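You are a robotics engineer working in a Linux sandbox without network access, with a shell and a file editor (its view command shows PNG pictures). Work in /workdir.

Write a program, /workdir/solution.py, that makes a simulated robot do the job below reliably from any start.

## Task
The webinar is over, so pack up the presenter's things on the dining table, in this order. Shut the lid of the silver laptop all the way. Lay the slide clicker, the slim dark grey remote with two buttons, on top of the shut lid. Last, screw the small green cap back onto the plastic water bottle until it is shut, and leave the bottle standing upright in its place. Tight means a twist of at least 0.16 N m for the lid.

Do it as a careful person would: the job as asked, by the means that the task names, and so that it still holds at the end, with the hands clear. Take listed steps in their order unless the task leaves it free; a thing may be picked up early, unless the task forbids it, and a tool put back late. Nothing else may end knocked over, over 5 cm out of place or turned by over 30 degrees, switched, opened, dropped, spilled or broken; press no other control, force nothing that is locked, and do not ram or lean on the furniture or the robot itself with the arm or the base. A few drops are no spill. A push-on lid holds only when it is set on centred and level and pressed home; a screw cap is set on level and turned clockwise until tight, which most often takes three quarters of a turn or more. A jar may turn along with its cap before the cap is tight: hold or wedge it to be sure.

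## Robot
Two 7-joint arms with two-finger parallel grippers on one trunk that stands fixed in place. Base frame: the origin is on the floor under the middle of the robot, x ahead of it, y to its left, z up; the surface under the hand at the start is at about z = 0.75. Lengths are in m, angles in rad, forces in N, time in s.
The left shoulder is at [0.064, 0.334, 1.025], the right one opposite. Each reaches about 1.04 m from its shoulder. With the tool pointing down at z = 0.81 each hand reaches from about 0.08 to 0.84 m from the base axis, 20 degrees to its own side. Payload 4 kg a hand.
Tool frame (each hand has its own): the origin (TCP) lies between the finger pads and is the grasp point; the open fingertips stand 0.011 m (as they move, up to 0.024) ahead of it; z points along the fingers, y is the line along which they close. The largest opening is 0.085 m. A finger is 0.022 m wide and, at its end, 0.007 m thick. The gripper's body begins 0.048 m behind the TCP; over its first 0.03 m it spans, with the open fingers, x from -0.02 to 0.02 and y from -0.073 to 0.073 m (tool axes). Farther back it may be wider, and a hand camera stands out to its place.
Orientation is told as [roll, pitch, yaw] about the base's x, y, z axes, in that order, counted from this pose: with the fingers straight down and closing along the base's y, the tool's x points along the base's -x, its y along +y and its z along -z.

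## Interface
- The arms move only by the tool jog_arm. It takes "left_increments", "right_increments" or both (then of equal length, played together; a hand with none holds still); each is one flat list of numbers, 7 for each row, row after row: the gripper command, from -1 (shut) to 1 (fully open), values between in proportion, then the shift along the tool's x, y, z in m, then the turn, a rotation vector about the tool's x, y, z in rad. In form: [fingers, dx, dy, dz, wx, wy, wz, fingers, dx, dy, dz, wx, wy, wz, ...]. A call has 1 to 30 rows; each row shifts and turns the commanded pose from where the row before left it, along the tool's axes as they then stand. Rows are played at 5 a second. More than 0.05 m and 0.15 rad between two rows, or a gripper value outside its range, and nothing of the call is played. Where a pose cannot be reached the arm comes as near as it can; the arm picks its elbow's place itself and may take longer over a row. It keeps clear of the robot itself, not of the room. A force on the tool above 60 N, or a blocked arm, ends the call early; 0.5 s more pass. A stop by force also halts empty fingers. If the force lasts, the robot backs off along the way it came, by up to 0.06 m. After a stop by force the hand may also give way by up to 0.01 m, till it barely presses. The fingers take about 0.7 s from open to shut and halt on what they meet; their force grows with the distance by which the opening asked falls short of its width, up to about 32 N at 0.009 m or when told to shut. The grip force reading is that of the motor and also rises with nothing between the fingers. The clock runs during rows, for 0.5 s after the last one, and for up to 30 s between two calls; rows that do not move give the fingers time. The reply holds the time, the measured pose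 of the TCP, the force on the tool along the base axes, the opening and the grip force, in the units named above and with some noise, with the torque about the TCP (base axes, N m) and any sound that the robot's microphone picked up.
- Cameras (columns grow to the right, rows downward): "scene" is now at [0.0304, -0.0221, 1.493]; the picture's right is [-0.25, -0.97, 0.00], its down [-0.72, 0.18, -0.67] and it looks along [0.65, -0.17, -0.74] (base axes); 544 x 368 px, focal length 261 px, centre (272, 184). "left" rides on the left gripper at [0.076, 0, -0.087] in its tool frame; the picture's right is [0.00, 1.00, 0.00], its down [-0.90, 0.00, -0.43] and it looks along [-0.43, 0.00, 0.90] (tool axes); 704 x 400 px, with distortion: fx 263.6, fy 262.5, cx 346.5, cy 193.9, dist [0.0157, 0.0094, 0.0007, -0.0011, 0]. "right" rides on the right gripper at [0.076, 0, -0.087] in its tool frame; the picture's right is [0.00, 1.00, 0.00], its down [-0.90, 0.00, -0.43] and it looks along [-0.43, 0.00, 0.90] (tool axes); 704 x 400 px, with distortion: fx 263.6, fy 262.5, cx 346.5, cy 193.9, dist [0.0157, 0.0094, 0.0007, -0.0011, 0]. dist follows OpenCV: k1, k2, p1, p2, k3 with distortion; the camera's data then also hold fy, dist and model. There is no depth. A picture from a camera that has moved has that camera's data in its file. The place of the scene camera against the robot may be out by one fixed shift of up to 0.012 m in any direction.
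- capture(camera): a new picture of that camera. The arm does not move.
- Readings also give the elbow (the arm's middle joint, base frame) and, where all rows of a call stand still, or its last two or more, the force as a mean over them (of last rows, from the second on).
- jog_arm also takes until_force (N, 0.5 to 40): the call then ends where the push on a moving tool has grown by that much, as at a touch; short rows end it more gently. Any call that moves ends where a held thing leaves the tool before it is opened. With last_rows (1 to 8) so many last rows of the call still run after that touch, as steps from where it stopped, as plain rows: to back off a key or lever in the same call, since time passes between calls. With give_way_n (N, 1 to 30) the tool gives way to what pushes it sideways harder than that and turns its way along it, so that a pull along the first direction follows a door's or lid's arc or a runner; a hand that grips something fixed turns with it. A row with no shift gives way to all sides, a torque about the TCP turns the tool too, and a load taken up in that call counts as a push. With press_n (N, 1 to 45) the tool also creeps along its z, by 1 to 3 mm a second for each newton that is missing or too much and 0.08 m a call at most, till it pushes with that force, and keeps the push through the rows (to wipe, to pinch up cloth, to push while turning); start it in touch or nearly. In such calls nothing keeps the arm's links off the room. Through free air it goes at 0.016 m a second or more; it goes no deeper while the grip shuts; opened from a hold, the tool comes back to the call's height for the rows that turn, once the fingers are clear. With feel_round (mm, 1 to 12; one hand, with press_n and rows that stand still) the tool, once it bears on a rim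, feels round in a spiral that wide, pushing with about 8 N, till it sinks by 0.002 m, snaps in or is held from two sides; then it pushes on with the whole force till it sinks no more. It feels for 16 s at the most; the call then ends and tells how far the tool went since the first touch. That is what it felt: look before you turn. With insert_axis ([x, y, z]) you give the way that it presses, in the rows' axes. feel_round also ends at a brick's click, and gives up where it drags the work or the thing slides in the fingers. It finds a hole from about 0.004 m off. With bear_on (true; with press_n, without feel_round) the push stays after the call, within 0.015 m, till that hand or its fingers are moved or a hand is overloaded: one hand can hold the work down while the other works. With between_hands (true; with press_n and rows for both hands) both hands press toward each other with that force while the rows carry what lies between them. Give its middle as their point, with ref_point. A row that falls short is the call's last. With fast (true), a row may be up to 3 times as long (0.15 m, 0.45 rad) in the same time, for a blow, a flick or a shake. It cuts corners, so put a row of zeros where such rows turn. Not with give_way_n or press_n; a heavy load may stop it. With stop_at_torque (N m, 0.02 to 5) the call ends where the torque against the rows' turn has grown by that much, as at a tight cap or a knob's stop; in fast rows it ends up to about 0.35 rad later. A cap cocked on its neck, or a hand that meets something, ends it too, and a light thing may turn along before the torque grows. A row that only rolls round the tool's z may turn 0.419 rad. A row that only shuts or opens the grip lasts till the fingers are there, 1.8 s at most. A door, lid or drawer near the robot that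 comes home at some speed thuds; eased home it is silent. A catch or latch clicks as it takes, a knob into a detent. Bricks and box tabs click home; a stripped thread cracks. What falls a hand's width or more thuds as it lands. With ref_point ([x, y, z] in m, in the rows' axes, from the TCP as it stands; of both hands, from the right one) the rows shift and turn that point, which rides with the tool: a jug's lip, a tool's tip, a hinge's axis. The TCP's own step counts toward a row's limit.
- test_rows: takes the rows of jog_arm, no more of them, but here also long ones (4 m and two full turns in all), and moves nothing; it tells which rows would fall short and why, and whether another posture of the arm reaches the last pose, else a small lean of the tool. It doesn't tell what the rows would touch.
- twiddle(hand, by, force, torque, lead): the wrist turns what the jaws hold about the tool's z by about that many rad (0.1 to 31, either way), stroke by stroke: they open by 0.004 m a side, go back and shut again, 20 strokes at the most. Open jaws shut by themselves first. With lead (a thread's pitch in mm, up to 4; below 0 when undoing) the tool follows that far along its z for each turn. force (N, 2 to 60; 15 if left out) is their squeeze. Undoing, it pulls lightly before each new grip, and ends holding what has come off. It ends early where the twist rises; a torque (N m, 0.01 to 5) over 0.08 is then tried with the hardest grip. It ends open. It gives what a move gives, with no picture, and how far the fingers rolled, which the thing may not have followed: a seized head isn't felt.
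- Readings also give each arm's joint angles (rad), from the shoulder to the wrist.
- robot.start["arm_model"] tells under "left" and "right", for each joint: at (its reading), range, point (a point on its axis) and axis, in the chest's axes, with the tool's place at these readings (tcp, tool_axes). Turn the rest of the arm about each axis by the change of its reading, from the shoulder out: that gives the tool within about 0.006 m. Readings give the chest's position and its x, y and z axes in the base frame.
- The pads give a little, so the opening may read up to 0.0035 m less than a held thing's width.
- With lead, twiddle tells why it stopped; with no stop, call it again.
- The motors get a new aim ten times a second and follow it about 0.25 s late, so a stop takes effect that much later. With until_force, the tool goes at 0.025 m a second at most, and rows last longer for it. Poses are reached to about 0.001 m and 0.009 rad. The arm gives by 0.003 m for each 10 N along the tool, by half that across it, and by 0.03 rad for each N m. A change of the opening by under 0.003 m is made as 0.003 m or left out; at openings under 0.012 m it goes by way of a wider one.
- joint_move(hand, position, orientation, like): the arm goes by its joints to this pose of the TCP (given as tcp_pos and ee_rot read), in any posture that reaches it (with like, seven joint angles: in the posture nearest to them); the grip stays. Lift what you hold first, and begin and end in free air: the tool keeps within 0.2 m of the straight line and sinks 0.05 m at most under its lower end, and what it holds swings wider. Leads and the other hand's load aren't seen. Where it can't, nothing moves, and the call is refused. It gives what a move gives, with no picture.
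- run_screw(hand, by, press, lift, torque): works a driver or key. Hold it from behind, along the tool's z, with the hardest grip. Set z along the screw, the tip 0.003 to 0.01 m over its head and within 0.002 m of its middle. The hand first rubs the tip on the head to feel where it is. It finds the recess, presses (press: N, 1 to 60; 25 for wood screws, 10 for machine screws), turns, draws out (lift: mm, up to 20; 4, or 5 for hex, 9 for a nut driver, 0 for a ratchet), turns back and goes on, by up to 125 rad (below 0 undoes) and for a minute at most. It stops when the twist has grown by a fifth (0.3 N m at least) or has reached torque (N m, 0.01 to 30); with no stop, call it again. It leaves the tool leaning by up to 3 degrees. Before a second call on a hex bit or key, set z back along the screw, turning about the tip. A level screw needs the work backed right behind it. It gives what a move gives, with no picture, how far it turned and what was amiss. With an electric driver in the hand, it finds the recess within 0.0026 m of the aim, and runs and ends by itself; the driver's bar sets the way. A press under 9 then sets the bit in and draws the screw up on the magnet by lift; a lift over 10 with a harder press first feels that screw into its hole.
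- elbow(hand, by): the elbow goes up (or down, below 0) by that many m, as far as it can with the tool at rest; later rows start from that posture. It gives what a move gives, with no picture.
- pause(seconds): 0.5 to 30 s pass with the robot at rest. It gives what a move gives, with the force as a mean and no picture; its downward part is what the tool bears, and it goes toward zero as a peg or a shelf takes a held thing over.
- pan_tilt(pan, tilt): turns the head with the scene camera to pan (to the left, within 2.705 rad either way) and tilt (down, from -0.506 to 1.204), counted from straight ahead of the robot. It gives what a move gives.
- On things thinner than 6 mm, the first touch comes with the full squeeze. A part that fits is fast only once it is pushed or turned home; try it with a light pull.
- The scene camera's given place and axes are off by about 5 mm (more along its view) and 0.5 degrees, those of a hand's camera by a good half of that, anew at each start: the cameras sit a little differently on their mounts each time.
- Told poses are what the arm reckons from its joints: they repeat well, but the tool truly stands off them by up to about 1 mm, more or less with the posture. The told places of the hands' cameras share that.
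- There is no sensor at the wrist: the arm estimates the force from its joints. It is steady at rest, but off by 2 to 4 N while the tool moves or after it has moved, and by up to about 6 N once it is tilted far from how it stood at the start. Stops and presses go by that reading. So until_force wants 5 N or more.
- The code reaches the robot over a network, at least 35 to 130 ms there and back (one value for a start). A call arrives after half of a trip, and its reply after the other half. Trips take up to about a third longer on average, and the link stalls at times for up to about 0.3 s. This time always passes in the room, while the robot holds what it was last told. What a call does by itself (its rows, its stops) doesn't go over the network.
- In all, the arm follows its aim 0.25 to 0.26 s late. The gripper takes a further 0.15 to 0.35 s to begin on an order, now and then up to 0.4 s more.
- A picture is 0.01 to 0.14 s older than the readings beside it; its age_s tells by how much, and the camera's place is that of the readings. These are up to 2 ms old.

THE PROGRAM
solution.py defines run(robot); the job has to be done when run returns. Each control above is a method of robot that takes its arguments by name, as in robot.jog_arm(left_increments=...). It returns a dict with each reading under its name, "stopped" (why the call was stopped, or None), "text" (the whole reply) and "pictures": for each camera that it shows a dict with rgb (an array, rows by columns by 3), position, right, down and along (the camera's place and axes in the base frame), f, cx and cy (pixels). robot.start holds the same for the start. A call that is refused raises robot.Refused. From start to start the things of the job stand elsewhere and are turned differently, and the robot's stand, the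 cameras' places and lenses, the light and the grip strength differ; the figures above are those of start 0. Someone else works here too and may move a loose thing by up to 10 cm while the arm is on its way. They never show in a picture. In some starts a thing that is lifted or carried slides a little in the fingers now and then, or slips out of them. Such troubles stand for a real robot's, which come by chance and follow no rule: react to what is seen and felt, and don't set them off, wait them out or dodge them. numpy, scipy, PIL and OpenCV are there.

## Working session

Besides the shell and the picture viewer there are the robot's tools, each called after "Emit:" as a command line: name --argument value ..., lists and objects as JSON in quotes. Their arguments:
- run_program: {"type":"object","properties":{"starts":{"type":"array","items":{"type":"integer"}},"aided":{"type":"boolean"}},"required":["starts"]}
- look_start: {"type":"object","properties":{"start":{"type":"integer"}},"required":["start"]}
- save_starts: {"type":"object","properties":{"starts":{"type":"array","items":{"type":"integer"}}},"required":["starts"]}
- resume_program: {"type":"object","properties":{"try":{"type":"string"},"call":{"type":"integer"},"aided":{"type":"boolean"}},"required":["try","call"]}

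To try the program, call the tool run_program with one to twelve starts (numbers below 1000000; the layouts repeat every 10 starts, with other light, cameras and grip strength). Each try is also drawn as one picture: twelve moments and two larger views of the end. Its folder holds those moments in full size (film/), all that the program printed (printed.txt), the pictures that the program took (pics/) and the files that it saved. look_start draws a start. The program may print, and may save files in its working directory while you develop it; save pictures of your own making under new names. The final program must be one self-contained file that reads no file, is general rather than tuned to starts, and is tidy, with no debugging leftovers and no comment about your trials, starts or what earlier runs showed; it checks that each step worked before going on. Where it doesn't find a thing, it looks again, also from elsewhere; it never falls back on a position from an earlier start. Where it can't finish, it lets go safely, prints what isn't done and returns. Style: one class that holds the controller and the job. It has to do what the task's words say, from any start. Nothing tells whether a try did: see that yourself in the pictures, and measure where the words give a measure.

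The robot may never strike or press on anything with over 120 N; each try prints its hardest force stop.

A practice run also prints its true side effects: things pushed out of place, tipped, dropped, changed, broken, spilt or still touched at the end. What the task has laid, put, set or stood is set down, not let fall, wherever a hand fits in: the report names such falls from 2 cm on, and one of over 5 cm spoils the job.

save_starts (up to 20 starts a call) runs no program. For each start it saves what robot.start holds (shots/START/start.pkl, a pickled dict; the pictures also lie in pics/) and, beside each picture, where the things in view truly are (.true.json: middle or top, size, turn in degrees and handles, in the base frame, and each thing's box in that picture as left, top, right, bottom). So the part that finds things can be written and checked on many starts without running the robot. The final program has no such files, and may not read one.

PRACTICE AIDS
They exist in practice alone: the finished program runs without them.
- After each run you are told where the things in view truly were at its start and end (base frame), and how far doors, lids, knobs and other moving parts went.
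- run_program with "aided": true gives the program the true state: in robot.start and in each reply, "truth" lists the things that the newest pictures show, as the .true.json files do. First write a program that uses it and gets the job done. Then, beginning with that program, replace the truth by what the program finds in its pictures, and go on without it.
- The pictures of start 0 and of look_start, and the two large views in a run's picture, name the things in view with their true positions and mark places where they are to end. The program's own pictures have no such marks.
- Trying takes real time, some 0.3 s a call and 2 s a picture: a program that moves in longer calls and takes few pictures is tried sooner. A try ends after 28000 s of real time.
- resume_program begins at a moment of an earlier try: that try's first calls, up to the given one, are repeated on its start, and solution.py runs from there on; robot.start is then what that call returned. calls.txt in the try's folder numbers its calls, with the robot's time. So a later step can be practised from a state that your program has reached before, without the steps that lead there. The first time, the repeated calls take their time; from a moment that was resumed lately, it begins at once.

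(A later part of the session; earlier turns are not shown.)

Emit:
run_program --starts '[2,3,5,6,7,8,9]' --aided true

```text
start 2: the program ran to its end; ended at 180 s after 85 calls; force stops 0; side effects: none; picture: runs/012_start2/film.png
truly, at the start (base frame, m): laptop lid middle [0.645, 0.021, 0.872], turned to 101.5 degrees (shut 0.0, open 105.0); slide clicker middle [0.373, 0.01, 0.759], turned -48.0 degrees; laptop middle [0.717, 0.149, 0.759], turned 151.0 degrees; water bottle middle [0.504, -0.447, 0.856], turned -140.0 degrees; clicker back button middle [0.377, 0.006, 0.768], slid to -0.0 (shut 0.0, open 0.002); left mouse button middle [0.395, 0.159, 0.771], slid to -0.0 (shut 0.0, open 0.001); mouse wheel middle [0.382, 0.168, 0.772], turned to 0.0 degrees (shut 0.0, open 360.0); right mouse button middle [0.369, 0.176, 0.771], slid to -0.0 (shut 0.0, open 0.001); clicker next button middle [0.393, -0.012, 0.768], slid to -0.0 (shut 0.0, open 0.002); lid middle [0.45, -0.15, 0.756], turned 0.0 degrees; computer mouse middle [0.396, 0.189, 0.768], turned 146.0 degrees; mouse pad middle [0.424, 0.202, 0.762], turned 0.0 degrees; power key middle [0.56, 0.133, 0.765], slid to -0.0 (shut 0.0, open 0.002); louder key middle [0.578, 0.123, 0.765], slid to -0.0 (shut 0.0, open 0.002); delete key middle [0.573, 0.145, 0.765], slid to -0.0 (shut 0.0, open 0.002)
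truly, at the end (base frame, m): laptop lid middle [0.715, 0.143, 0.77], turned to -0.0 degrees (shut 0.0, open 105.0); slide clicker middle [0.717, 0.14, 0.782], turned -29.0 degrees; laptop middle [0.718, 0.149, 0.758], turned 151.0 degrees; water bottle middle [0.504, -0.447, 0.856], turned -141.0 degrees; lid middle [0.504, -0.447, 0.96], turned -149.0 degrees; mouse pad middle [0.424, 0.202, 0.762], turned 0.0 degrees; computer mouse middle [0.396, 0.189, 0.768], turned 146.0 degrees; right mouse button middle [0.369, 0.176, 0.771], slid to -0.0 (shut 0.0, open 0.001); left mouse button middle [0.395, 0.159, 0.771], slid to -0.0 (shut 0.0, open 0.001)
truly, parts that move: laptop lid turns from 0 (shut) to 105 (open) degrees: 101.5 at the start, -0 to 101.5 on the way, -0 at the end; clicker back button slides from 0 (shut) to 2 (open) mm: -0 at the start, -0 to -0 on the way, -0 at the end; left mouse button slides from 0 (shut) to 1 (open) mm: -0 at the start, -0 to -0 on the way, -0 at the end; mouse wheel turns from 0 (shut) to 360 (open) degrees: 0 at the start, 0 to 0 on the way, 0 at the end; right mouse button slides from 0 (shut) to 1 (open) mm: -0 at the start, -0 to -0 on the way, -0 at the end; clicker next button slides from 0 (shut) to 2 (open) mm: -0 at the start, -0 to -0 on the way, -0 at the end; power key slides from 0 (shut) to 2 (open) mm: -0 at the start, -0 to -0 on the way, -0 at the end; louder key slides from 0 (shut) to 2 (open) mm: -0 at the start, -0 to -0 on the way, -0 at the end
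4591, 1.0172]
      match_cap [ 0.5152 -0.4617] 0.874 0.4s
      match_ring [ 0.5031 -0.4496] 0.353 0.1s
#68 t=139.7 r seat_cap<close_bottle [0.5025, -0.4479, 0.9941] [-0.002, -0.002, -0.85] F [1.3, 0.4, -1.2] Tz 0.11 g 0.0315 26.4
#69 t=140.5 r seat_cap<close_bottle [0.5028, -0.4471, 0.9941] [-0.002, 0.0, -0.85] F [0.9, 0.3, -1.5] Tz 0.17 g 0.0315 26.6
#70 t=143.4 r touch_down<seat_cap [0.5026, -0.4471, 0.9826] [-0.004, 0.0, -0.85] F [1.0, 1.2, 0.4] Tz 0.14 g 0.0315 26.5 stopped in row 11 (right hand): FORCE
#71 t=145.8 r screw_cap<close_bottle [0.5036, -0.4467, 0.9817] [-0.005, 0.0, -2.053] F [-0.2, 0.0, 4.8] Tz 0.13 g 0.0315 26.7
#72 t=148.2 r screw_cap<close_bottle [0.5036, -0.4475, 0.981] [-0.007, 0.003, 3.032] F [0.8, 1.3, 6.0] Tz -0.09 g 0.0315 27.4
#73 t=151.5 r screw_cap<close_bottle [0.5035, -0.4476, 0.9804] [-0.01, 0.002, 1.838] F [1.6, -1.4, 5.7] Tz 0.02 g 0.0315 27.1
#74 t=154.5 r screw_cap<close_bottle [0.5031, -0.4477, 0.98] [-0.01, -0.002, 1.116] F [0.0, -0.6, 8.5] Tz 0.07 g 0.0315 26.9
#75 t=157.3 r screw_cap<close_bottle [0.5033, -0.4474, 0.9798] [-0.011, -0.005, 0.694] F [1.0, 0.2, -0.7] Tz -0.02 g 0.0315 26.9 stopped in row 8 (right hand): the torque grew by the amount asked
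#76 t=158.1 r screw_cap<close_bottle [0.5034, -0.4472, 0.9798] [-0.01, 0.0, 0.656] F [-0.6, 0.2, -0.7] Tz 0.57 g 0.0315 26.7
The cap is tight after 0.76 turns, at 0.55 N m.
#77 t=159.3 r fingers<release [0.5034, -0.4473, 0.9798] [-0.01, 0.0, 0.648] F [0.3, 0.3, -0.9] Tz -0.03 g 0.0542 0.1
#78 t=160.7 r to_height<close_bottle [0.5031, -0.4478, 1.0433] [-0.012, 0.0, 0.648] F [-0.9, 1.4, -2.4] Tz 0.01 g 0.0549 0.0
#79 t=161.9 l fingers<release [0.5036, -0.4468, 0.8399] [0.002, 1.369, 2.073] F [3.8, 2.9, 0.9] Tz -0.96 g 0.0851 0.1
#80 t=164.6 l leave_bottle<close_bottle [0.4332, -0.3187, 0.8697] [0.0, 1.367, 2.072] F [2.9, 2.1, -0.5] Tz -0.92 g 0.0851 0.1
#81 t=169.7 l leave_bottle<close_bottle [0.4189, 0.3604, 1.1497] [0.005, 0.002, -3.056] F [0.1, 0.4, -0.3] Tz -0.09 g 0.0851 0.0
#83 pic17 right close_bottle<_main s=[0.717, 0.14, 0.782],-29.0,0 w=[0.504, -0.447, 0.856],-141.0,0 l=[0.504, -0.447, 0.96],-149.0,0 [0.503, -0.4476, 1.0427]
      match_cap [ 0.5043 -0.4485] 0.96 0.4s
The laptop is shut, the clicker lies on it and the bottle is closed.
#84 t=178.0 r travel<go_to [0.3284, -0.5446, 1.1589] [0.005, 0.0, -2.04] F [1.8, 0.7, -0.9] Tz -0.08 g 0.0851 0.1
#85 t=179.7 r travel<go_to [0.3, -0.5611, 1.1784] [0.007, 0.0, -1.445] F [1.9, 2.2, -1.5] Tz -0.18 g 0.0851 0.0

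start 3: the program ran to its end; ended at 294 s after 140 calls; force stops 0; side effects: water bottle tipped; spilled 223 ml or g; something was spilt; picture: runs/012_start3/film.png
truly, at the start (base frame, m): laptop lid middle [0.645, 0.021, 0.872], turned to 101.5 degrees (shut 0.0, open 105.0); slide clicker middle [0.545, -0.113, 0.759], turned -72.0 degrees; laptop middle [0.717, 0.149, 0.759], turned 151.0 degrees; water bottle middle [0.658, -0.116, 0.856], turned 135.0 degrees; lid middle [0.45, -0.15, 0.756], turned 0.0 degrees; clicker next button middle [0.554, -0.141, 0.768], slid to -0.0 (shut 0.0, open 0.002); clicker back button middle [0.547, -0.119, 0.768], slid to -0.0 (shut 0.0, open 0.002); mouse wheel middle [0.382, 0.168, 0.772], turned to 0.0 degrees (shut 0.0, open 360.0); right mouse button middle [0.369, 0.176, 0.771], slid to -0.0 (shut 0.0, open 0.001); left mouse button middle [0.395, 0.159, 0.771], slid to -0.0 (shut 0.0, open 0.001); computer mouse middle [0.396, 0.189, 0.768], turned 146.0 degrees; mouse pad middle [0.424, 0.202, 0.762], turned 0.0 degrees
truly, at the end (base frame, m): laptop lid middle [0.715, 0.143, 0.77], turned to -0.0 degrees (shut 0.0, open 105.0); slide clicker middle [0.735, 0.133, 0.782], turned -29.0 degrees; laptop middle [0.718, 0.149, 0.758], turned 151.0 degrees; water bottle middle [0.707, -0.223, 0.782], turned -149.0 degrees; mouse pad middle [0.424, 0.202, 0.762], turned 0.0 degrees; computer mouse middle [0.396, 0.189, 0.768], turned 146.0 degrees; right mouse button middle [0.369, 0.176, 0.771], slid to -0.0 (shut 0.0, open 0.001); left mouse button middle [0.395, 0.159, 0.771], slid to -0.0 (shut 0.0, open 0.001)
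truly, parts that move: laptop lid turns from 0 (shut) to 105 (open) degrees: 101.5 at the start, -0 to 101.5 on the way, -0 at the end; clicker next button slides from 0 (shut) to 2 (open) mm: -0 at the start, -0 to -0 on the way, -0 at the end; clicker back button slides from 0 (shut) to 2 (open) mm: -0 at the start, -0 to -0 on the way, -0 at the end; mouse wheel turns from 0 (shut) to 360 (open) degrees: 0 at the start, 0 to 0 on the way, 0 at the end; right mouse button slides from 0 (shut) to 1 (open) mm: -0 at the start, -0 to -0 on the way, -0 at the end; left mouse button slides from 0 (shut) to 1 (open) mm: -0 at the start, -0 to -0 on the way, -0 at the end; f10 key slides from 0 (shut) to 2 (open) mm: -0 at the start, -0 to -0 on the way, -0 at the end; quieter key slides from 0 (shut) to 2 (open) mm: -0 at the start, -0 to -0 on the way, -0 at the end

      match_cap [ 0.4703 -0.1342] 0.632 0.4s
#122 t=261.7 r travel<pick [0.4637, -0.138, 0.7981] [-0.003, 0.002, -2.635] F [-0.4, 0.2, -1.3] Tz 0.0 g 0.054 0.0
#124 pic29 right look_again<pick s=[0.735, 0.133, 0.782],-29.0,0 w=[0.707, -0.223, 0.782],-149.0,90 l=[0.46, -0.139, 0.756],105.0,0 [0.4633, -0.1377, 0.7975]
      match_cap [ 0.463  -0.1383] 0.985 0.4s
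      match_cap [ 0.4711 -0.1338] 0.364 0.4s
#125 t=264.5 r pick<fetch [0.4632, -0.1377, 0.7975] [-0.002, 0.002, -2.635] F [-0.8, 0.2, -1.4] Tz 0.0 g 0.054 0.1
#126 t=267.8 r touch_down<pick [0.4632, -0.1381, 0.7704] [-0.002, 0.002, -2.635] F [-0.5, -2.0, -0.8] Tz -0.13 g 0.054 0.7 stopped in row 14 (right hand): FORCE
#127 t=268.6 r to_height<pick [0.4632, -0.1382, 0.7765] [-0.002, 0.004, -2.635] F [-0.1, -1.3, -1.3] Tz -0.16 g 0.054 0.0
#128 t=270.0 r fingers<grasp [0.4631, -0.1382, 0.7763] [-0.003, 0.004, -2.635] F [-0.1, -1.3, -1.4] Tz -0.16 g 0.0311 41.7
#129 t=271.3 r fingers<release [0.4631, -0.1382, 0.7763] [-0.002, 0.004, -2.635] F [-0.1, -1.3, -1.3] Tz -0.16 g 0.054 0.1
#130 t=274.3 r take_cap<close_bottle [0.4631, -0.1385, 0.7756] [-0.005, -0.002, 2.075] F [0.4, 0.3, 0.5] Tz -0.11 g 0.054 0.0
#131 t=275.7 r fingers<grasp [0.4632, -0.1384, 0.7756] [-0.005, 0.0, 2.075] F [0.5, 0.3, 0.7] Tz -0.12 g 0.0316 41.8
#133 pic30 right take_cap<close_bottle s=[0.735, 0.133, 0.782],-29.0,0 w=[0.707, -0.223, 0.782],-149.0,90 l=[0.463, -0.138, 0.757],104.0,0 [0.4632, -0.1384, 0.7756]
      match_cap [ 0.4643 -0.1407] 0.929 0.3s
#134 t=278.6 r to_height<take_cap [0.4634, -0.1378, 0.8163] [-0.005, 0.0, 2.075] F [-1.1, -0.1, -2.0] Tz -0.07 g 0.0316 42.6
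Trouble: the bottle's neck is out of reach.
#135 t=279.6 r to_height<set_down [0.4631, -0.1384, 0.8214] [-0.005, -0.002, 2.075] F [-1.2, -1.0, -1.5] Tz -0.08 g 0.0316 41.3
#136 t=282.8 r travel<set_down [0.4607, -0.1398, 0.8222] [0.004, -0.003, -2.696] F [0.4, 0.6, -1.6] Tz 0.03 g 0.0316 41.8
#137 t=287.6 r touch_down<set_down [0.4602, -0.1399, 0.7758] [0.004, -0.003, -2.696] F [-0.3, 0.2, 0.0] Tz -0.01 g 0.0316 42.2 stopped in row 21 (right hand): FORCE
#138 t=288.9 r fingers<release [0.4602, -0.1399, 0.7758] [0.004, -0.003, -2.696] F [-0.1, 0.2, -0.5] Tz -0.01 g 0.0543 0.1
#139 t=290.7 r to_height<set_down [0.4603, -0.1406, 0.8762] [0.004, -0.002, -2.698] F [-2.3, -1.2, -0.5] Tz -0.05 g 0.0543 0.0
Not done: screwing the cap onto the bottle.
#140 t=294.4 r travel<go_to [0.3008, -0.5606, 1.1798] [-0.003, 0.002, -1.44] F [0.6, 0.9, -1.3] Tz 0.0 g 0.0851 0.1

start 5: the program ran to its end; ended at 270 s after 153 calls; force stops 0; side effects: none; picture: runs/012_start5/film.png
truly, at the start (base frame, m): laptop lid middle [0.645, 0.071, 0.872], turned to 101.5 degrees (shut 0.0, open 105.0); slide clicker middle [0.464, -0.229, 0.759], turned -19.0 degrees; laptop middle [0.717, 0.199, 0.759], turned 151.0 degrees; water bottle middle [0.665, -0.183, 0.856], turned 46.0 degrees; clicker back button middle [0.47, -0.231, 0.768], slid to -0.0 (shut 0.0, open 0.002); clicker next button middle [0.492, -0.239, 0.768], slid to -0.0 (shut 0.0, open 0.002); lid middle [0.45, -0.1, 0.756], turned 0.0 degrees
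truly, at the end (base frame, m): laptop lid middle [0.715, 0.193, 0.77], turned to -0.0 degrees (shut 0.0, open 105.0); slide clicker middle [0.712, 0.195, 0.782], turned 61.0 degrees; laptop middle [0.718, 0.199, 0.758], turned 151.0 degrees; water bottle middle [0.665, -0.183, 0.856], turned 46.0 degrees; computer mouse middle [0.396, 0.239, 0.768], turned 146.0 degrees; mouse pad middle [0.424, 0.252, 0.762], turned 0.0 degrees; right mouse button middle [0.369, 0.226, 0.771], slid to -0.0 (shut 0.0, open 0.001); left mouse button middle [0.395, 0.209, 0.771], slid to -0.0 (shut 0.0, open 0.001)
truly, parts that move: laptop lid turns from 0 (shut) to 105 (open) degrees: 101.5 at the start, -0 to 101.5 on the way, -0 at the end; clicker back button slides from 0 (shut) to 2 (open) mm: -0 at the start, -0 to -0 on the way, -0 at the end; clicker next button slides from 0 (shut) to 2 (open) mm: -0 at the start, -0 to -0 on the way, -0 at the end; mouse wheel turns from 0 (shut) to 360 (open) degrees: 0 at the start, 0 to 0 on the way, 0 at the end; left mouse button slides from 0 (shut) to 1 (open) mm: -0 at the start, -0 to -0 on the way, -0 at the end; right mouse button slides from 0 (shut) to 1 (open) mm: -0 at the start, -0 to -0 on the way, -0 at the end; power key slides from 0 (shut) to 2 (open) mm: -0 at the start, -0 to -0 on the way, -0 at the end; backslash key slides from 0 (shut) to 2 (open) mm: -0 at the start, -0 to -0 on the way, -0 at the end
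66],102.0,90 [0.5514, -0.0722, 0.8737]
      match_cap [ 0.5543 -0.0741] 0.532 0.5s
      match_cap [ 0.5481 -0.0714] 0.452 0.4s
#135 t=238.4 r to_height<pick [0.5514, -0.0722, 0.8736] [0.0, -0.005, -0.351] F [-2.1, 0.5, 1.4] Tz -0.06 g 0.0536 0.0
#136 t=241.4 r travel<go_to [0.4199, -0.3005, 1.2] [0.0, 0.0, -0.45] F [-2.2, -1.1, -1.0] Tz -0.06 g 0.0536 0.1
#138 pic31 right search<pick s=[0.712, 0.195, 0.782],61.0,0 w=[0.665, -0.183, 0.856],46.0,0 l=[0.546, -0.076, 0.766],102.0,90 [0.4203, -0.3002, 1.1997]
      match_cap [ 0.5493 -0.0725] 0.94 0.7s
      match_cap [ 0.5406 -0.0801] 0.863 0.7s
#139 t=246.8 r travel<pick [0.5496, -0.0718, 0.8734] [-0.002, 0.005, -0.347] F [-2.6, 0.1, 0.0] Tz 0.05 g 0.0536 0.1
#141 pic32 right look_again<pick s=[0.712, 0.195, 0.782],61.0,0 w=[0.665, -0.183, 0.856],46.0,0 l=[0.546, -0.076, 0.766],102.0,90 [0.5496, -0.0718, 0.8734]
      match_cap [ 0.5547 -0.0743] 0.538 0.4s
      match_cap [ 0.5484 -0.071 ] 0.46 0.3s
#142 t=249.4 r to_height<pick [0.5496, -0.0718, 0.8734] [0.0, 0.005, -0.349] F [-2.6, 0.2, -0.3] Tz 0.06 g 0.0536 0.0
#143 t=252.3 r travel<go_to [0.4178, -0.3008, 1.1989] [0.004, -0.007, -0.449] F [0.8, 0.0, -1.6] Tz 0.07 g 0.0536 0.1
#145 pic33 right search<pick s=[0.712, 0.195, 0.782],61.0,0 w=[0.665, -0.183, 0.856],46.0,0 l=[0.546, -0.076, 0.766],102.0,90 [0.4181, -0.3004, 1.1986]
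      match_cap [ 0.5493 -0.0715] 0.959 0.6s
      match_cap [ 0.5406 -0.0807] 0.898 0.5s
#146 t=258.3 r travel<pick [0.5488, -0.0719, 0.8748] [-0.004, 0.005, -0.349] F [-1.3, -0.1, 0.0] Tz -0.02 g 0.0539 0.1
#148 pic34 right look_again<pick s=[0.712, 0.195, 0.782],61.0,0 w=[0.665, -0.183, 0.856],46.0,0 l=[0.546, -0.076, 0.766],102.0,90 [0.5488, -0.0718, 0.8746]
      match_cap [ 0.5546 -0.074 ] 0.539 0.4s
      match_cap [ 0.5483 -0.0709] 0.466 0.4s
#149 t=261.8 r to_height<pick [0.5486, -0.071, 0.8722] [-0.004, 0.005, -0.349] F [-0.7, -0.5, 0.5] Tz -0.05 g 0.0536 0.2
#150 t=264.8 r travel<go_to [0.4186, -0.3014, 1.1993] [0.007, 0.002, -0.445] F [-0.9, 0.5, -1.0] Tz 0.03 g 0.0536 0.1
#152 pic35 right search<pick s=[0.712, 0.195, 0.782],61.0,0 w=[0.665, -0.183, 0.856],46.0,0 l=[0.546, -0.076, 0.766],102.0,90 [0.419, -0.3011, 1.1989]
      match_cap [ 0.5491 -0.0714] 0.953 0.6s
      match_cap [ 0.5403 -0.0795] 0.886 0.6s
Trouble: the fingers found no way round the cap.
Not done: screwing the cap onto the bottle.
#153 t=269.6 r travel<go_to [0.2985, -0.5594, 1.1798] [0.001, -0.002, -1.454] F [-1.0, -0.1, -1.6] Tz -0.06 g 0.0851 0.0

start 6: the program ran to its end; ended at 227 s after 117 calls; force stops 0; side effects: none; picture: runs/012_start6/film.png
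truly, at the start (base frame, m): laptop lid middle [0.645, 0.071, 0.872], turned to 101.5 degrees (shut 0.0, open 105.0); slide clicker middle [0.463, -0.203, 0.759], turned 15.0 degrees; laptop middle [0.717, 0.199, 0.759], turned 151.0 degrees; water bottle middle [0.621, -0.199, 0.856], turned -89.0 degrees; left mouse button middle [0.395, 0.209, 0.771], slid to -0.0 (shut 0.0, open 0.001); mouse wheel middle [0.382, 0.218, 0.772], turned to 0.0 degrees (shut 0.0, open 360.0); right mouse button middle [0.369, 0.226, 0.771], slid to -0.0 (shut 0.0, open 0.001); computer mouse middle [0.396, 0.239, 0.768], turned 146.0 degrees; power key middle [0.56, 0.183, 0.765], slid to -0.0 (shut 0.0, open 0.002); mouse pad middle [0.424, 0.252, 0.762], turned 0.0 degrees; delete key middle [0.573, 0.195, 0.765], slid to -0.0 (shut 0.0, open 0.002); louder key middle [0.578, 0.173, 0.765], slid to -0.0 (shut 0.0, open 0.002); backslash key middle [0.578, 0.215, 0.765], slid to -0.0 (shut 0.0, open 0.002); quieter key middle [0.595, 0.163, 0.765], slid to -0.0 (shut 0.0, open 0.002); equals key middle [0.593, 0.184, 0.765], slid to -0.0 (shut 0.0, open 0.002); right bracket key middle [0.594, 0.205, 0.765], slid to -0.0 (shut 0.0, open 0.002)
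truly, at the end (base frame, m): laptop lid middle [0.715, 0.193, 0.77], turned to -0.0 degrees (shut 0.0, open 105.0); slide clicker middle [0.717, 0.19, 0.782], turned 61.0 degrees; laptop middle [0.718, 0.199, 0.758], turned 151.0 degrees; water bottle middle [0.621, -0.199, 0.856], turned -89.0 degrees; computer mouse middle [0.396, 0.239, 0.768], turned 146.0 degrees; mouse pad middle [0.424, 0.252, 0.762], turned 0.0 degrees; right mouse button middle [0.369, 0.226, 0.771], slid to -0.0 (shut 0.0, open 0.001); left mouse button middle [0.395, 0.209, 0.771], slid to -0.0 (shut 0.0, open 0.001)
truly, parts that move: laptop lid turns from 0 (shut) to 105 (open) degrees: 101.5 at the start, -0 to 101.5 on the way, -0 at the end; left mouse button slides from 0 (shut) to 1 (open) mm: -0 at the start, -0 to -0 on the way, -0 at the end; mouse wheel turns from 0 (shut) to 360 (open) degrees: 0 at the start, 0 to 0 on the way, 0 at the end; right mouse button slides from 0 (shut) to 1 (open) mm: -0 at the start, -0 to -0 on the way, -0 at the end; power key slides from 0 (shut) to 2 (open) mm: -0 at the start, -0 to -0 on the way, -0 at the end; delete key slides from 0 (shut) to 2 (open) mm: -0 at the start, -0 to -0 on the way, -0 at the end; louder key slides from 0 (shut) to 2 (open) mm: -0 at the start, -0 to -0 on the way, -0 at the end; backslash key slides from 0 (shut) to 2 (open) mm: -0 at the start, -0 to -0 on the way, -0 at the end
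[0.4386, -0.0974, 0.7761] [-0.005, 0.0, -2.534] F [-0.4, 0.0, -0.5] Tz -0.09 g 0.0544 0.1
#99 t=187.0 r fingers<grasp [0.4389, -0.0973, 0.7763] [-0.007, 0.0, -2.534] F [-0.7, -0.2, -0.5] Tz -0.09 g 0.0311 41.7
#100 t=188.6 r fingers<release [0.4388, -0.0973, 0.7763] [-0.005, 0.0, -2.534] F [-0.7, -0.2, -0.7] Tz -0.09 g 0.054 0.1
#101 t=191.6 r take_cap<close_bottle [0.4392, -0.0973, 0.7769] [0.002, -0.007, 2.176] F [-1.2, -0.3, 0.2] Tz -0.16 g 0.054 0.1
#102 t=193.4 r fingers<grasp [0.4393, -0.0973, 0.7768] [0.002, -0.007, 2.178] F [-1.2, -0.2, 0.1] Tz -0.16 g 0.0314 41.0
#104 pic21 right take_cap<close_bottle s=[0.717, 0.19, 0.782],61.0,0 w=[0.621, -0.199, 0.856],-89.0,0 l=[0.438, -0.097, 0.757],115.0,0 [0.4393, -0.0973, 0.7768]
      match_cap [ 0.4414 -0.0977] 0.845 0.4s
#105 t=196.3 r to_height<take_cap [0.4387, -0.0972, 0.8162] [0.001, -0.005, 2.178] F [-1.2, 0.0, -3.0] Tz -0.03 g 0.0314 41.1
#106 t=199.8 r travel<hover_over_neck [0.6096, -0.1994, 1.0164] [0.002, -0.003, 2.779] F [-1.7, 0.4, -0.2] Tz -0.16 g 0.0314 41.0
#108 pic22 right see_neck<hover_over_neck s=[0.717, 0.19, 0.782],61.0,0 w=[0.621, -0.199, 0.856],-89.0,0 l=[0.609, -0.199, 0.997],150.0,0 [0.6097, -0.1999, 1.0171]
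      match_cap [ 0.6111 -0.199 ] 0.658 0.4s
      match_ring [ 0.6217 -0.1977] 0.419 0.4s
#109 t=207.8 r travel<hover_over_neck [0.6285, -0.2062, 1.0167] [0.004, -0.002, -0.352] F [-1.1, 0.3, 0.7] Tz -0.08 g 0.0314 41.0
#111 pic23 right see_neck<hover_over_neck s=[0.717, 0.19, 0.782],61.0,0 w=[0.621, -0.199, 0.856],-89.0,0 l=[0.628, -0.205, 0.997],-30.0,0 [0.6287, -0.2058, 1.0168]
      match_cap [ 0.627  -0.2098] 0.586 0.5s
Trouble: the cap has slid in the fingers.
#112 t=210.2 r to_height<let_go [0.6286, -0.2058, 1.0233] [0.004, -0.002, -0.354] F [-0.9, -0.7, -0.8] Tz -0.08 g 0.0314 40.9
#113 t=215.1 r travel<set_down [0.4399, -0.1013, 0.8214] [0.002, -0.004, -2.595] F [-0.8, 0.2, -0.4] Tz -0.17 g 0.0314 41.3
#114 t=219.8 r touch_down<set_down [0.4398, -0.1004, 0.7768] [0.002, -0.004, -2.595] F [-1.8, 0.7, 0.2] Tz -0.11 g 0.0314 41.4 stopped in row 21 (right hand): FORCE
#115 t=221.1 r fingers<release [0.4398, -0.1004, 0.7768] [0.002, -0.004, -2.595] F [-1.6, 0.9, -0.3] Tz -0.12 g 0.0544 0.1
#116 t=222.7 r to_height<set_down [0.4395, -0.101, 0.876] [0.002, 0.002, -2.597] F [0.0, 0.0, -0.5] Tz -0.06 g 0.0544 0.0
Not done: screwing the cap onto the bottle.
#117 t=226.6 r travel<go_to [0.3001, -0.5592, 1.1805] [0.001, -0.002, -1.451] F [-0.4, 1.0, 0.9] Tz -0.09 g 0.0851 0.0

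start 7: the program ran to its end; ended at 291 s after 148 calls; force stops 0; side effects: none; picture: runs/012_start7/film.png
truly, at the start (base frame, m): laptop lid middle [0.645, 0.071, 0.872], turned to 101.5 degrees (shut 0.0, open 105.0); slide clicker middle [0.403, -0.171, 0.759], turned -153.0 degrees; laptop middle [0.717, 0.199, 0.759], turned 151.0 degrees; water bottle middle [0.494, -0.364, 0.856], turned -93.0 degrees; left mouse button middle [0.395, 0.209, 0.771], slid to -0.0 (shut 0.0, open 0.001); mouse wheel middle [0.382, 0.218, 0.772], turned to 0.0 degrees (shut 0.0, open 360.0); right mouse button middle [0.369, 0.226, 0.771], slid to -0.0 (shut 0.0, open 0.001); computer mouse middle [0.396, 0.239, 0.768], turned 146.0 degrees; mouse pad middle [0.424, 0.252, 0.762], turned 0.0 degrees; power key middle [0.56, 0.183, 0.765], slid to -0.0 (shut 0.0, open 0.002); delete key middle [0.573, 0.195, 0.765], slid to -0.0 (shut 0.0, open 0.002); backslash key middle [0.578, 0.215, 0.765], slid to -0.0 (shut 0.0, open 0.002); louder key middle [0.578, 0.173, 0.765], slid to -0.0 (shut 0.0, open 0.002); equals key middle [0.593, 0.184, 0.765], slid to -0.0 (shut 0.0, open 0.002); right bracket key middle [0.594, 0.205, 0.765], slid to -0.0 (shut 0.0, open 0.002); enter key middle [0.593, 0.228, 0.765], slid to -0.0 (shut 0.0, open 0.002)
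truly, at the end (base frame, m): laptop lid middle [0.715, 0.193, 0.77], turned to -0.0 degrees (shut 0.0, open 105.0); slide clicker middle [0.717, 0.199, 0.782], turned -119.0 degrees; laptop middle [0.718, 0.199, 0.758], turned 151.0 degrees; water bottle middle [0.494, -0.362, 0.856], turned -95.0 degrees; lid middle [0.494, -0.362, 0.96], turned 42.0 degrees; computer mouse middle [0.396, 0.239, 0.768], turned 146.0 degrees; mouse pad middle [0.424, 0.252, 0.762], turned 0.0 degrees; right mouse button middle [0.369, 0.226, 0.771], slid to -0.0 (shut 0.0, open 0.001); left mouse button middle [0.395, 0.209, 0.771], slid to -0.0 (shut 0.0, open 0.001)
truly, parts that move: laptop lid turns from 0 (shut) to 105 (open) degrees: 101.5 at the start, -0 to 101.5 on the way, -0 at the end; left mouse button slides from 0 (shut) to 1 (open) mm: -0 at the start, -0 to -0 on the way, -0 at the end; mouse wheel turns from 0 (shut) to 360 (open) degrees: 0 at the start, 0 to 0 on the way, 0 at the end; right mouse button slides from 0 (shut) to 1 (open) mm: -0 at the start, -0 to -0 on the way, -0 at the end; power key slides from 0 (shut) to 2 (open) mm: -0 at the start, -0 to -0 on the way, -0 at the end; delete key slides from 0 (shut) to 2 (open) mm: -0 at the start, -0 to -0 on the way, -0 at the end; backslash key slides from 0 (shut) to 2 (open) mm: -0 at the start, -0 to -0 on the way, -0 at the end; louder key slides from 0 (shut) to 2 (open) mm: -0 at the start, -0 to -0 on the way, -0 at the end
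-119.0,0 w=[0.495, -0.364, 0.857],-92.0,0 l=[0.502, -0.37, 0.997],-46.0,0 [0.5029, -0.3701, 1.0164]
      match_cap [ 0.5026 -0.3689] 0.57 0.4s
      match_ring [ 0.4972 -0.3628] 0.264 0.1s
#132 t=249.2 r seat_cap<close_bottle [0.4964, -0.3644, 0.9946] [0.003, -0.002, -0.66] F [1.7, 0.2, -0.4] Tz -0.05 g 0.0313 44.4
#133 t=252.3 r touch_down<seat_cap [0.496, -0.3647, 0.982] [0.002, -0.002, -0.66] F [-0.4, -0.6, -3.4] Tz -0.1 g 0.0313 44.4 stopped in row 12 (right hand): FORCE
#134 t=256.0 r screw_cap<close_bottle [0.4959, -0.3639, 0.9812] [-0.013, 0.0, -1.852] F [-1.5, 0.2, 4.3] Tz -0.15 g 0.0317 44.5
#135 t=259.2 r screw_cap<close_bottle [0.496, -0.3632, 0.9806] [-0.018, 0.002, -3.053] F [-0.6, 0.1, 5.0] Tz 0.02 g 0.0317 44.7
#136 t=261.5 r screw_cap<close_bottle [0.4968, -0.3639, 0.9798] [-0.016, 0.0, 2.031] F [-0.5, 1.4, 4.8] Tz -0.09 g 0.0317 44.7
#137 t=265.3 r screw_cap<close_bottle [0.4977, -0.3647, 0.9797] [-0.016, -0.007, 1.31] F [-1.6, 0.4, 3.0] Tz 0.15 g 0.0317 44.7
#138 t=268.8 r screw_cap<close_bottle [0.4976, -0.3647, 0.9797] [-0.018, -0.007, 0.888] F [-0.9, 1.8, -1.4] Tz -0.08 g 0.0317 44.7 stopped in row 9 (right hand): the torque grew by the amount asked
#139 t=269.5 r screw_cap<close_bottle [0.4974, -0.3644, 0.9796] [-0.019, -0.005, 0.852] F [1.3, 0.9, -1.4] Tz 0.36 g 0.0317 45.0
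The cap is tight after 0.76 turns, at 0.45 N m.
#140 t=270.7 r fingers<release [0.4974, -0.3644, 0.9796] [-0.017, -0.005, 0.843] F [1.8, 1.8, -0.8] Tz -0.01 g 0.0544 0.1
#141 t=272.0 r to_height<close_bottle [0.4981, -0.365, 1.0433] [-0.019, -0.005, 0.841] F [-0.1, 1.8, -2.4] Tz -0.11 g 0.0544 0.0
#142 t=273.4 l fingers<release [0.4953, -0.3645, 0.8404] [0.031, 1.37, 2.148] F [2.9, 1.2, 0.2] Tz -0.85 g 0.0853 0.1
#143 t=276.7 l leave_bottle<close_bottle [0.4197, -0.2393, 0.8698] [0.037, 1.368, 2.152] F [0.1, -2.3, 1.2] Tz -0.27 g 0.0853 0.1
#144 t=281.3 l leave_bottle<close_bottle [0.418, 0.3585, 1.1515] [0.004, -0.002, -3.06] F [1.9, 0.8, 0.3] Tz 0.05 g 0.0853 0.1
#146 pic29 right close_bottle<_main s=[0.717, 0.199, 0.782],-119.0,0 w=[0.494, -0.362, 0.856],-95.0,0 l=[0.494, -0.362, 0.96],42.0,0 [0.4981, -0.3648, 1.0428]
      match_cap [ 0.4933 -0.3631] 0.977 0.5s
The laptop is shut, the clicker lies on it and the bottle is closed.
#147 t=289.7 r travel<go_to [0.3238, -0.5378, 1.1639] [0.005, 0.003, -1.913] F [1.4, 1.9, -0.2] Tz -0.11 g 0.0853 0.0
#148 t=291.0 r travel<go_to [0.3, -0.5609, 1.1802] [-0.004, 0.005, -1.443] F [0.7, 1.9, -1.0] Tz -0.08 g 0.0853 0.0

start 8: the program ran to its end; ended at 181 s after 88 calls; force stops 0; side effects: none; picture: runs/012_start8/film.png
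truly, at the start (base frame, m): laptop lid middle [0.645, 0.021, 0.872], turned to 101.5 degrees (shut 0.0, open 105.0); slide clicker middle [0.425, -0.039, 0.759], turned -72.0 degrees; laptop middle [0.717, 0.149, 0.759], turned 151.0 degrees; water bottle middle [0.625, -0.315, 0.856], turned 27.0 degrees; left mouse button middle [0.395, 0.159, 0.771], slid to -0.0 (shut 0.0, open 0.001); right mouse button middle [0.369, 0.176, 0.771], slid to -0.0 (shut 0.0, open 0.001); computer mouse middle [0.396, 0.189, 0.768], turned 146.0 degrees; clicker back button middle [0.427, -0.045, 0.768], slid to -0.0 (shut 0.0, open 0.002); mouse pad middle [0.424, 0.202, 0.762], turned 0.0 degrees; clicker next button middle [0.434, -0.068, 0.768], slid to -0.0 (shut 0.0, open 0.002)
truly, at the end (base frame, m): laptop lid middle [0.715, 0.143, 0.77], turned to -0.0 degrees (shut 0.0, open 105.0); slide clicker middle [0.716, 0.147, 0.782], turned -29.0 degrees; laptop middle [0.718, 0.149, 0.758], turned 151.0 degrees; water bottle middle [0.625, -0.316, 0.856], turned 26.0 degrees; mouse pad middle [0.424, 0.202, 0.762], turned 0.0 degrees; computer mouse middle [0.396, 0.189, 0.768], turned 146.0 degrees; right mouse button middle [0.369, 0.176, 0.771], slid to -0.0 (shut 0.0, open 0.001); left mouse button middle [0.395, 0.159, 0.771], slid to -0.0 (shut 0.0, open 0.001)
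truly, parts that move: laptop lid turns from 0 (shut) to 105 (open) degrees: 101.5 at the start, -0 to 101.5 on the way, -0 at the end; left mouse button slides from 0 (shut) to 1 (open) mm: -0 at the start, -0 to -0 on the way, -0 at the end; right mouse button slides from 0 (shut) to 1 (open) mm: -0 at the start, -0 to -0 on the way, -0 at the end; clicker back button slides from 0 (shut) to 2 (open) mm: -0 at the start, -0 to -0 on the way, -0 at the end; clicker next button slides from 0 (shut) to 2 (open) mm: -0 at the start, -0 to -0 on the way, -0 at the end; f10 key slides from 0 (shut) to 2 (open) mm: -0 at the start, -0 to -0 on the way, -0 at the end; quieter key slides from 0 (shut) to 2 (open) mm: -0 at the start, -0 to -0 on the way, -0 at the end; f9 key slides from 0 (shut) to 2 (open) mm: -0 at the start, -0 to -0 on the way, -0 at the end
0.6252, -0.3155, 0.9942] [-0.004, -0.005, -0.553] F [0.8, -1.1, 1.6] Tz 0.05 g 0.0317 36.1
#71 t=142.0 r touch_down<seat_cap [0.6246, -0.3155, 0.9825] [0.007, 0.0, -0.553] F [0.6, 0.6, 1.3] Tz 0.05 g 0.0317 35.3 stopped in row 12 (right hand): FORCE
#72 t=144.3 r screw_cap<close_bottle [0.6254, -0.3153, 0.9818] [0.011, -0.004, -1.757] F [0.5, -0.3, 2.1] Tz -0.03 g 0.0317 35.0
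#73 t=147.2 r screw_cap<close_bottle [0.6253, -0.3164, 0.9806] [0.012, 0.003, -2.955] F [1.8, -1.2, 6.5] Tz -0.05 g 0.0317 35.9
#74 t=149.5 r screw_cap<close_bottle [0.6247, -0.3161, 0.9799] [0.016, 0.01, 2.127] F [2.4, -2.9, 6.4] Tz 0.04 g 0.0317 35.6
#75 t=152.9 r screw_cap<close_bottle [0.6245, -0.3161, 0.9795] [0.01, 0.009, 1.414] F [-0.3, -1.9, 6.5] Tz -0.02 g 0.0317 35.5
#76 t=155.7 r screw_cap<close_bottle [0.6243, -0.3159, 0.9792] [0.011, 0.005, 1.085] F [-0.3, -2.8, -0.1] Tz -0.1 g 0.0317 35.8 stopped in row 7 (right hand): the torque grew by the amount asked
#77 t=156.5 r screw_cap<close_bottle [0.6241, -0.3156, 0.9792] [0.01, 0.007, 1.052] F [-1.1, -2.9, 2.5] Tz 0.29 g 0.0317 35.7
#78 t=157.5 r screw_cap<close_bottle [0.6239, -0.3157, 0.9792] [0.012, 0.007, 1.001] F [-0.7, -3.1, 1.4] Tz 0.1 g 0.0317 36.2
#79 t=159.1 r screw_cap<close_bottle [0.6247, -0.3155, 0.9792] [0.01, 0.009, 0.96] F [-2.6, -2.4, 0.4] Tz 0.56 g 0.0317 35.6
The cap is tight after 0.76 turns, at 0.59 N m.
#80 t=161.1 r fingers<release [0.6246, -0.3164, 0.9794] [0.01, 0.009, 0.942] F [0.0, -1.3, -0.4] Tz 0.03 g 0.0543 0.0
#81 t=162.5 r to_height<close_bottle [0.6244, -0.3165, 1.043] [0.009, 0.009, 0.941] F [1.4, 0.2, 0.0] Tz 0.03 g 0.0543 0.0
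#82 t=163.7 l fingers<release [0.6253, -0.3159, 0.8405] [0.007, 1.374, 2.292] F [-1.1, 2.0, -1.1] Tz 0.25 g 0.0853 0.1
#83 t=166.4 l leave_bottle<close_bottle [0.5292, -0.2051, 0.8697] [0.007, 1.374, 2.292] F [-1.1, -0.2, -2.2] Tz 0.46 g 0.0853 0.1
#84 t=171.7 l leave_bottle<close_bottle [0.4218, 0.3608, 1.148] [0.001, -0.002, -3.056] F [-0.1, -0.2, 0.6] Tz 0.12 g 0.0853 0.1
#86 pic17 right close_bottle<_main s=[0.716, 0.147, 0.782],-29.0,0 w=[0.625, -0.316, 0.856],26.0,0 l=[0.625, -0.316, 0.96],-132.0,0 [0.6243, -0.3161, 1.0424]
      match_cap [ 0.6246 -0.3169] 0.974 0.5s
The laptop is shut, the clicker lies on it and the bottle is closed.
#87 t=180.2 r travel<go_to [0.3291, -0.5372, 1.1672] [0.0, 0.004, -1.799] F [2.5, -0.6, 0.6] Tz -0.02 g 0.0853 0.1
#88 t=181.4 r travel<go_to [0.299, -0.5597, 1.18] [0.007, -0.004, -1.449] F [2.1, -1.5, 0.6] Tz -0.11 g 0.0853 0.1

start 9: the program ran to its end; ended at 383 s after 183 calls; force stops 0; side effects: none; picture: runs/012_start9/film.png
truly, at the start (base frame, m): laptop lid middle [0.695, 0.021, 0.872], turned to 101.5 degrees (shut 0.0, open 105.0); slide clicker middle [0.464, -0.257, 0.759], turned -60.0 degrees; laptop middle [0.767, 0.149, 0.759], turned 151.0 degrees; water bottle middle [0.468, -0.389, 0.856], turned 163.0 degrees; right mouse button middle [0.419, 0.176, 0.771], slid to -0.0 (shut 0.0, open 0.001); left mouse button middle [0.445, 0.159, 0.771], slid to -0.0 (shut 0.0, open 0.001); computer mouse middle [0.446, 0.189, 0.768], turned 146.0 degrees; mouse pad middle [0.474, 0.202, 0.762], turned 0.0 degrees; clicker back button middle [0.467, -0.262, 0.768], slid to -0.0 (shut 0.0, open 0.002); clicker next button middle [0.479, -0.283, 0.768], slid to -0.0 (shut 0.0, open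 0.002)
truly, at the end (base frame, m): laptop lid middle [0.765, 0.143, 0.77], turned to -0.0 degrees (shut 0.0, open 105.0); slide clicker middle [0.732, 0.154, 0.782], turned -29.0 degrees; laptop middle [0.768, 0.149, 0.758], turned 151.0 degrees; water bottle middle [0.468, -0.389, 0.856], turned 164.0 degrees; right mouse button middle [0.419, 0.176, 0.771], slid to -0.0 (shut 0.0, open 0.001); computer mouse middle [0.446, 0.189, 0.768], turned 146.0 degrees; mouse pad middle [0.474, 0.202, 0.762], turned 0.0 degrees; left mouse button middle [0.445, 0.159, 0.771], slid to -0.0 (shut 0.0, open 0.001)
truly, parts that move: laptop lid turns from 0 (shut) to 105 (open) degrees: 101.5 at the start, -0 to 101.5 on the way, -0 at the end; right mouse button slides from 0 (shut) to 1 (open) mm: -0 at the start, -0 to -0 on the way, -0 at the end; left mouse button slides from 0 (shut) to 1 (open) mm: -0 at the start, -0 to -0 on the way, -0 at the end; clicker back button slides from 0 (shut) to 2 (open) mm: -0 at the start, -0 to -0 on the way, -0 at the end; clicker next button slides from 0 (shut) to 2 (open) mm: -0 at the start, -0 to -0 on the way, -0 at the end; quieter key slides from 0 (shut) to 2 (open) mm: -0 at the start, -0 to -0 on the way, -0 at the end; louder key slides from 0 (shut) to 2 (open) mm: -0 at the start, -0 to -0 on the way, -0 at the end; f10 key slides from 0 (shut) to 2 (open) mm: -0 at the start, -0 to -0 on the way, -0 at the end
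 F [4.6, 4.1, -1.9] Tz -0.87 g 0.0851 0.1
#167 pic34 right see_neck<hold_bottle s=[0.732, 0.154, 0.782],-29.0,0 w=[0.468, -0.389, 0.856],163.0,0 l=[0.475, -0.395, 0.998],-137.0,179 [0.4748, -0.3951, 1.0176]
      match_cap [ 0.4787 -0.3975] 0.877 0.4s
      match_ring [ 0.4705 -0.3906] 0.295 0.1s
#168 t=332.6 l fingers<grasp [0.4684, -0.3888, 0.8399] [-0.026, 1.369, 2.063] F [4.9, 4.1, -1.7] Tz -0.86 g 0.0616 18.0
#170 pic35 right see_neck<seat_cap s=[0.732, 0.154, 0.782],-29.0,0 w=[0.468, -0.389, 0.856],163.0,0 l=[0.475, -0.395, 0.998],-137.0,179 [0.4748, -0.3951, 1.0176]
      match_cap [ 0.4788 -0.3976] 0.883 0.4s
      match_ring [ 0.4705 -0.3906] 0.299 0.1s
#171 t=335.6 r seat_cap<close_bottle [0.4676, -0.3895, 0.9938] [-0.005, -0.004, -0.735] F [1.3, -0.7, -0.2] Tz -0.1 g 0.0315 29.8
#172 t=336.4 r seat_cap<close_bottle [0.4679, -0.3883, 0.9939] [0.003, 0.0, -0.733] F [1.0, -1.0, -0.2] Tz -0.03 g 0.0315 29.8
#173 t=338.1 r touch_down<seat_cap [0.4681, -0.3884, 0.9892] [0.003, 0.0, -0.733] F [1.1, -1.8, 0.6] Tz -0.04 g 0.0315 29.5 stopped in row 5 (right hand): FORCE
#174 t=355.3 r seat_cap<close_bottle [0.4727, -0.391, 0.9894] [0.007, 0.003, -0.731] F [1.2, 2.7, 8.0] Tz -0.12 g 0.0315 29.1 the right tool went since the first touch: [0.0049, -0.0027, 0.0002]
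Trouble: the cap did not go over the neck.
#175 t=356.9 r to_height<let_go [0.472, -0.3929, 1.0192] [0.007, 0.003, -0.731] F [0.0, -0.7, -0.9] Tz -0.14 g 0.0315 29.7
#176 t=358.1 l fingers<release [0.4682, -0.3888, 0.8401] [-0.016, 1.368, 2.073] F [3.6, 2.0, -0.6] Tz -0.61 g 0.0851 0.1
#177 t=361.4 l leave_bottle<let_go [0.3954, -0.2617, 0.8695] [-0.016, 1.368, 2.073] F [4.5, 3.6, -0.8] Tz -0.87 g 0.0851 0.0
#178 t=366.5 l leave_bottle<let_go [0.4191, 0.3598, 1.151] [-0.002, 0.002, -3.056] F [1.0, 0.6, -1.3] Tz -0.02 g 0.0851 0.1
#179 t=371.3 r travel<set_down [0.4998, -0.1995, 0.822] [-0.005, 0.0, -2.85] F [0.2, 0.1, 0.5] Tz 0.0 g 0.0315 29.8
#180 t=376.1 r touch_down<set_down [0.4996, -0.1987, 0.7762] [-0.005, 0.0, -2.85] F [0.6, 0.3, 1.5] Tz -0.06 g 0.0315 30.2 stopped in row 21 (right hand): FORCE
#181 t=377.5 r fingers<release [0.4997, -0.1988, 0.7762] [-0.005, 0.0, -2.85] F [0.9, 0.2, 0.5] Tz -0.07 g 0.0545 0.0
#182 t=379.1 r to_height<set_down [0.4996, -0.1993, 0.8757] [-0.005, 0.0, -2.85] F [0.1, -0.4, -1.2] Tz -0.15 g 0.0545 0.1
Not done: screwing the cap onto the bottle.
#183 t=382.8 r travel<go_to [0.2985, -0.5587, 1.1804] [0.005, 0.005, -1.45] F [0.8, -0.2, -0.4] Tz -0.17 g 0.0851 0.0
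```

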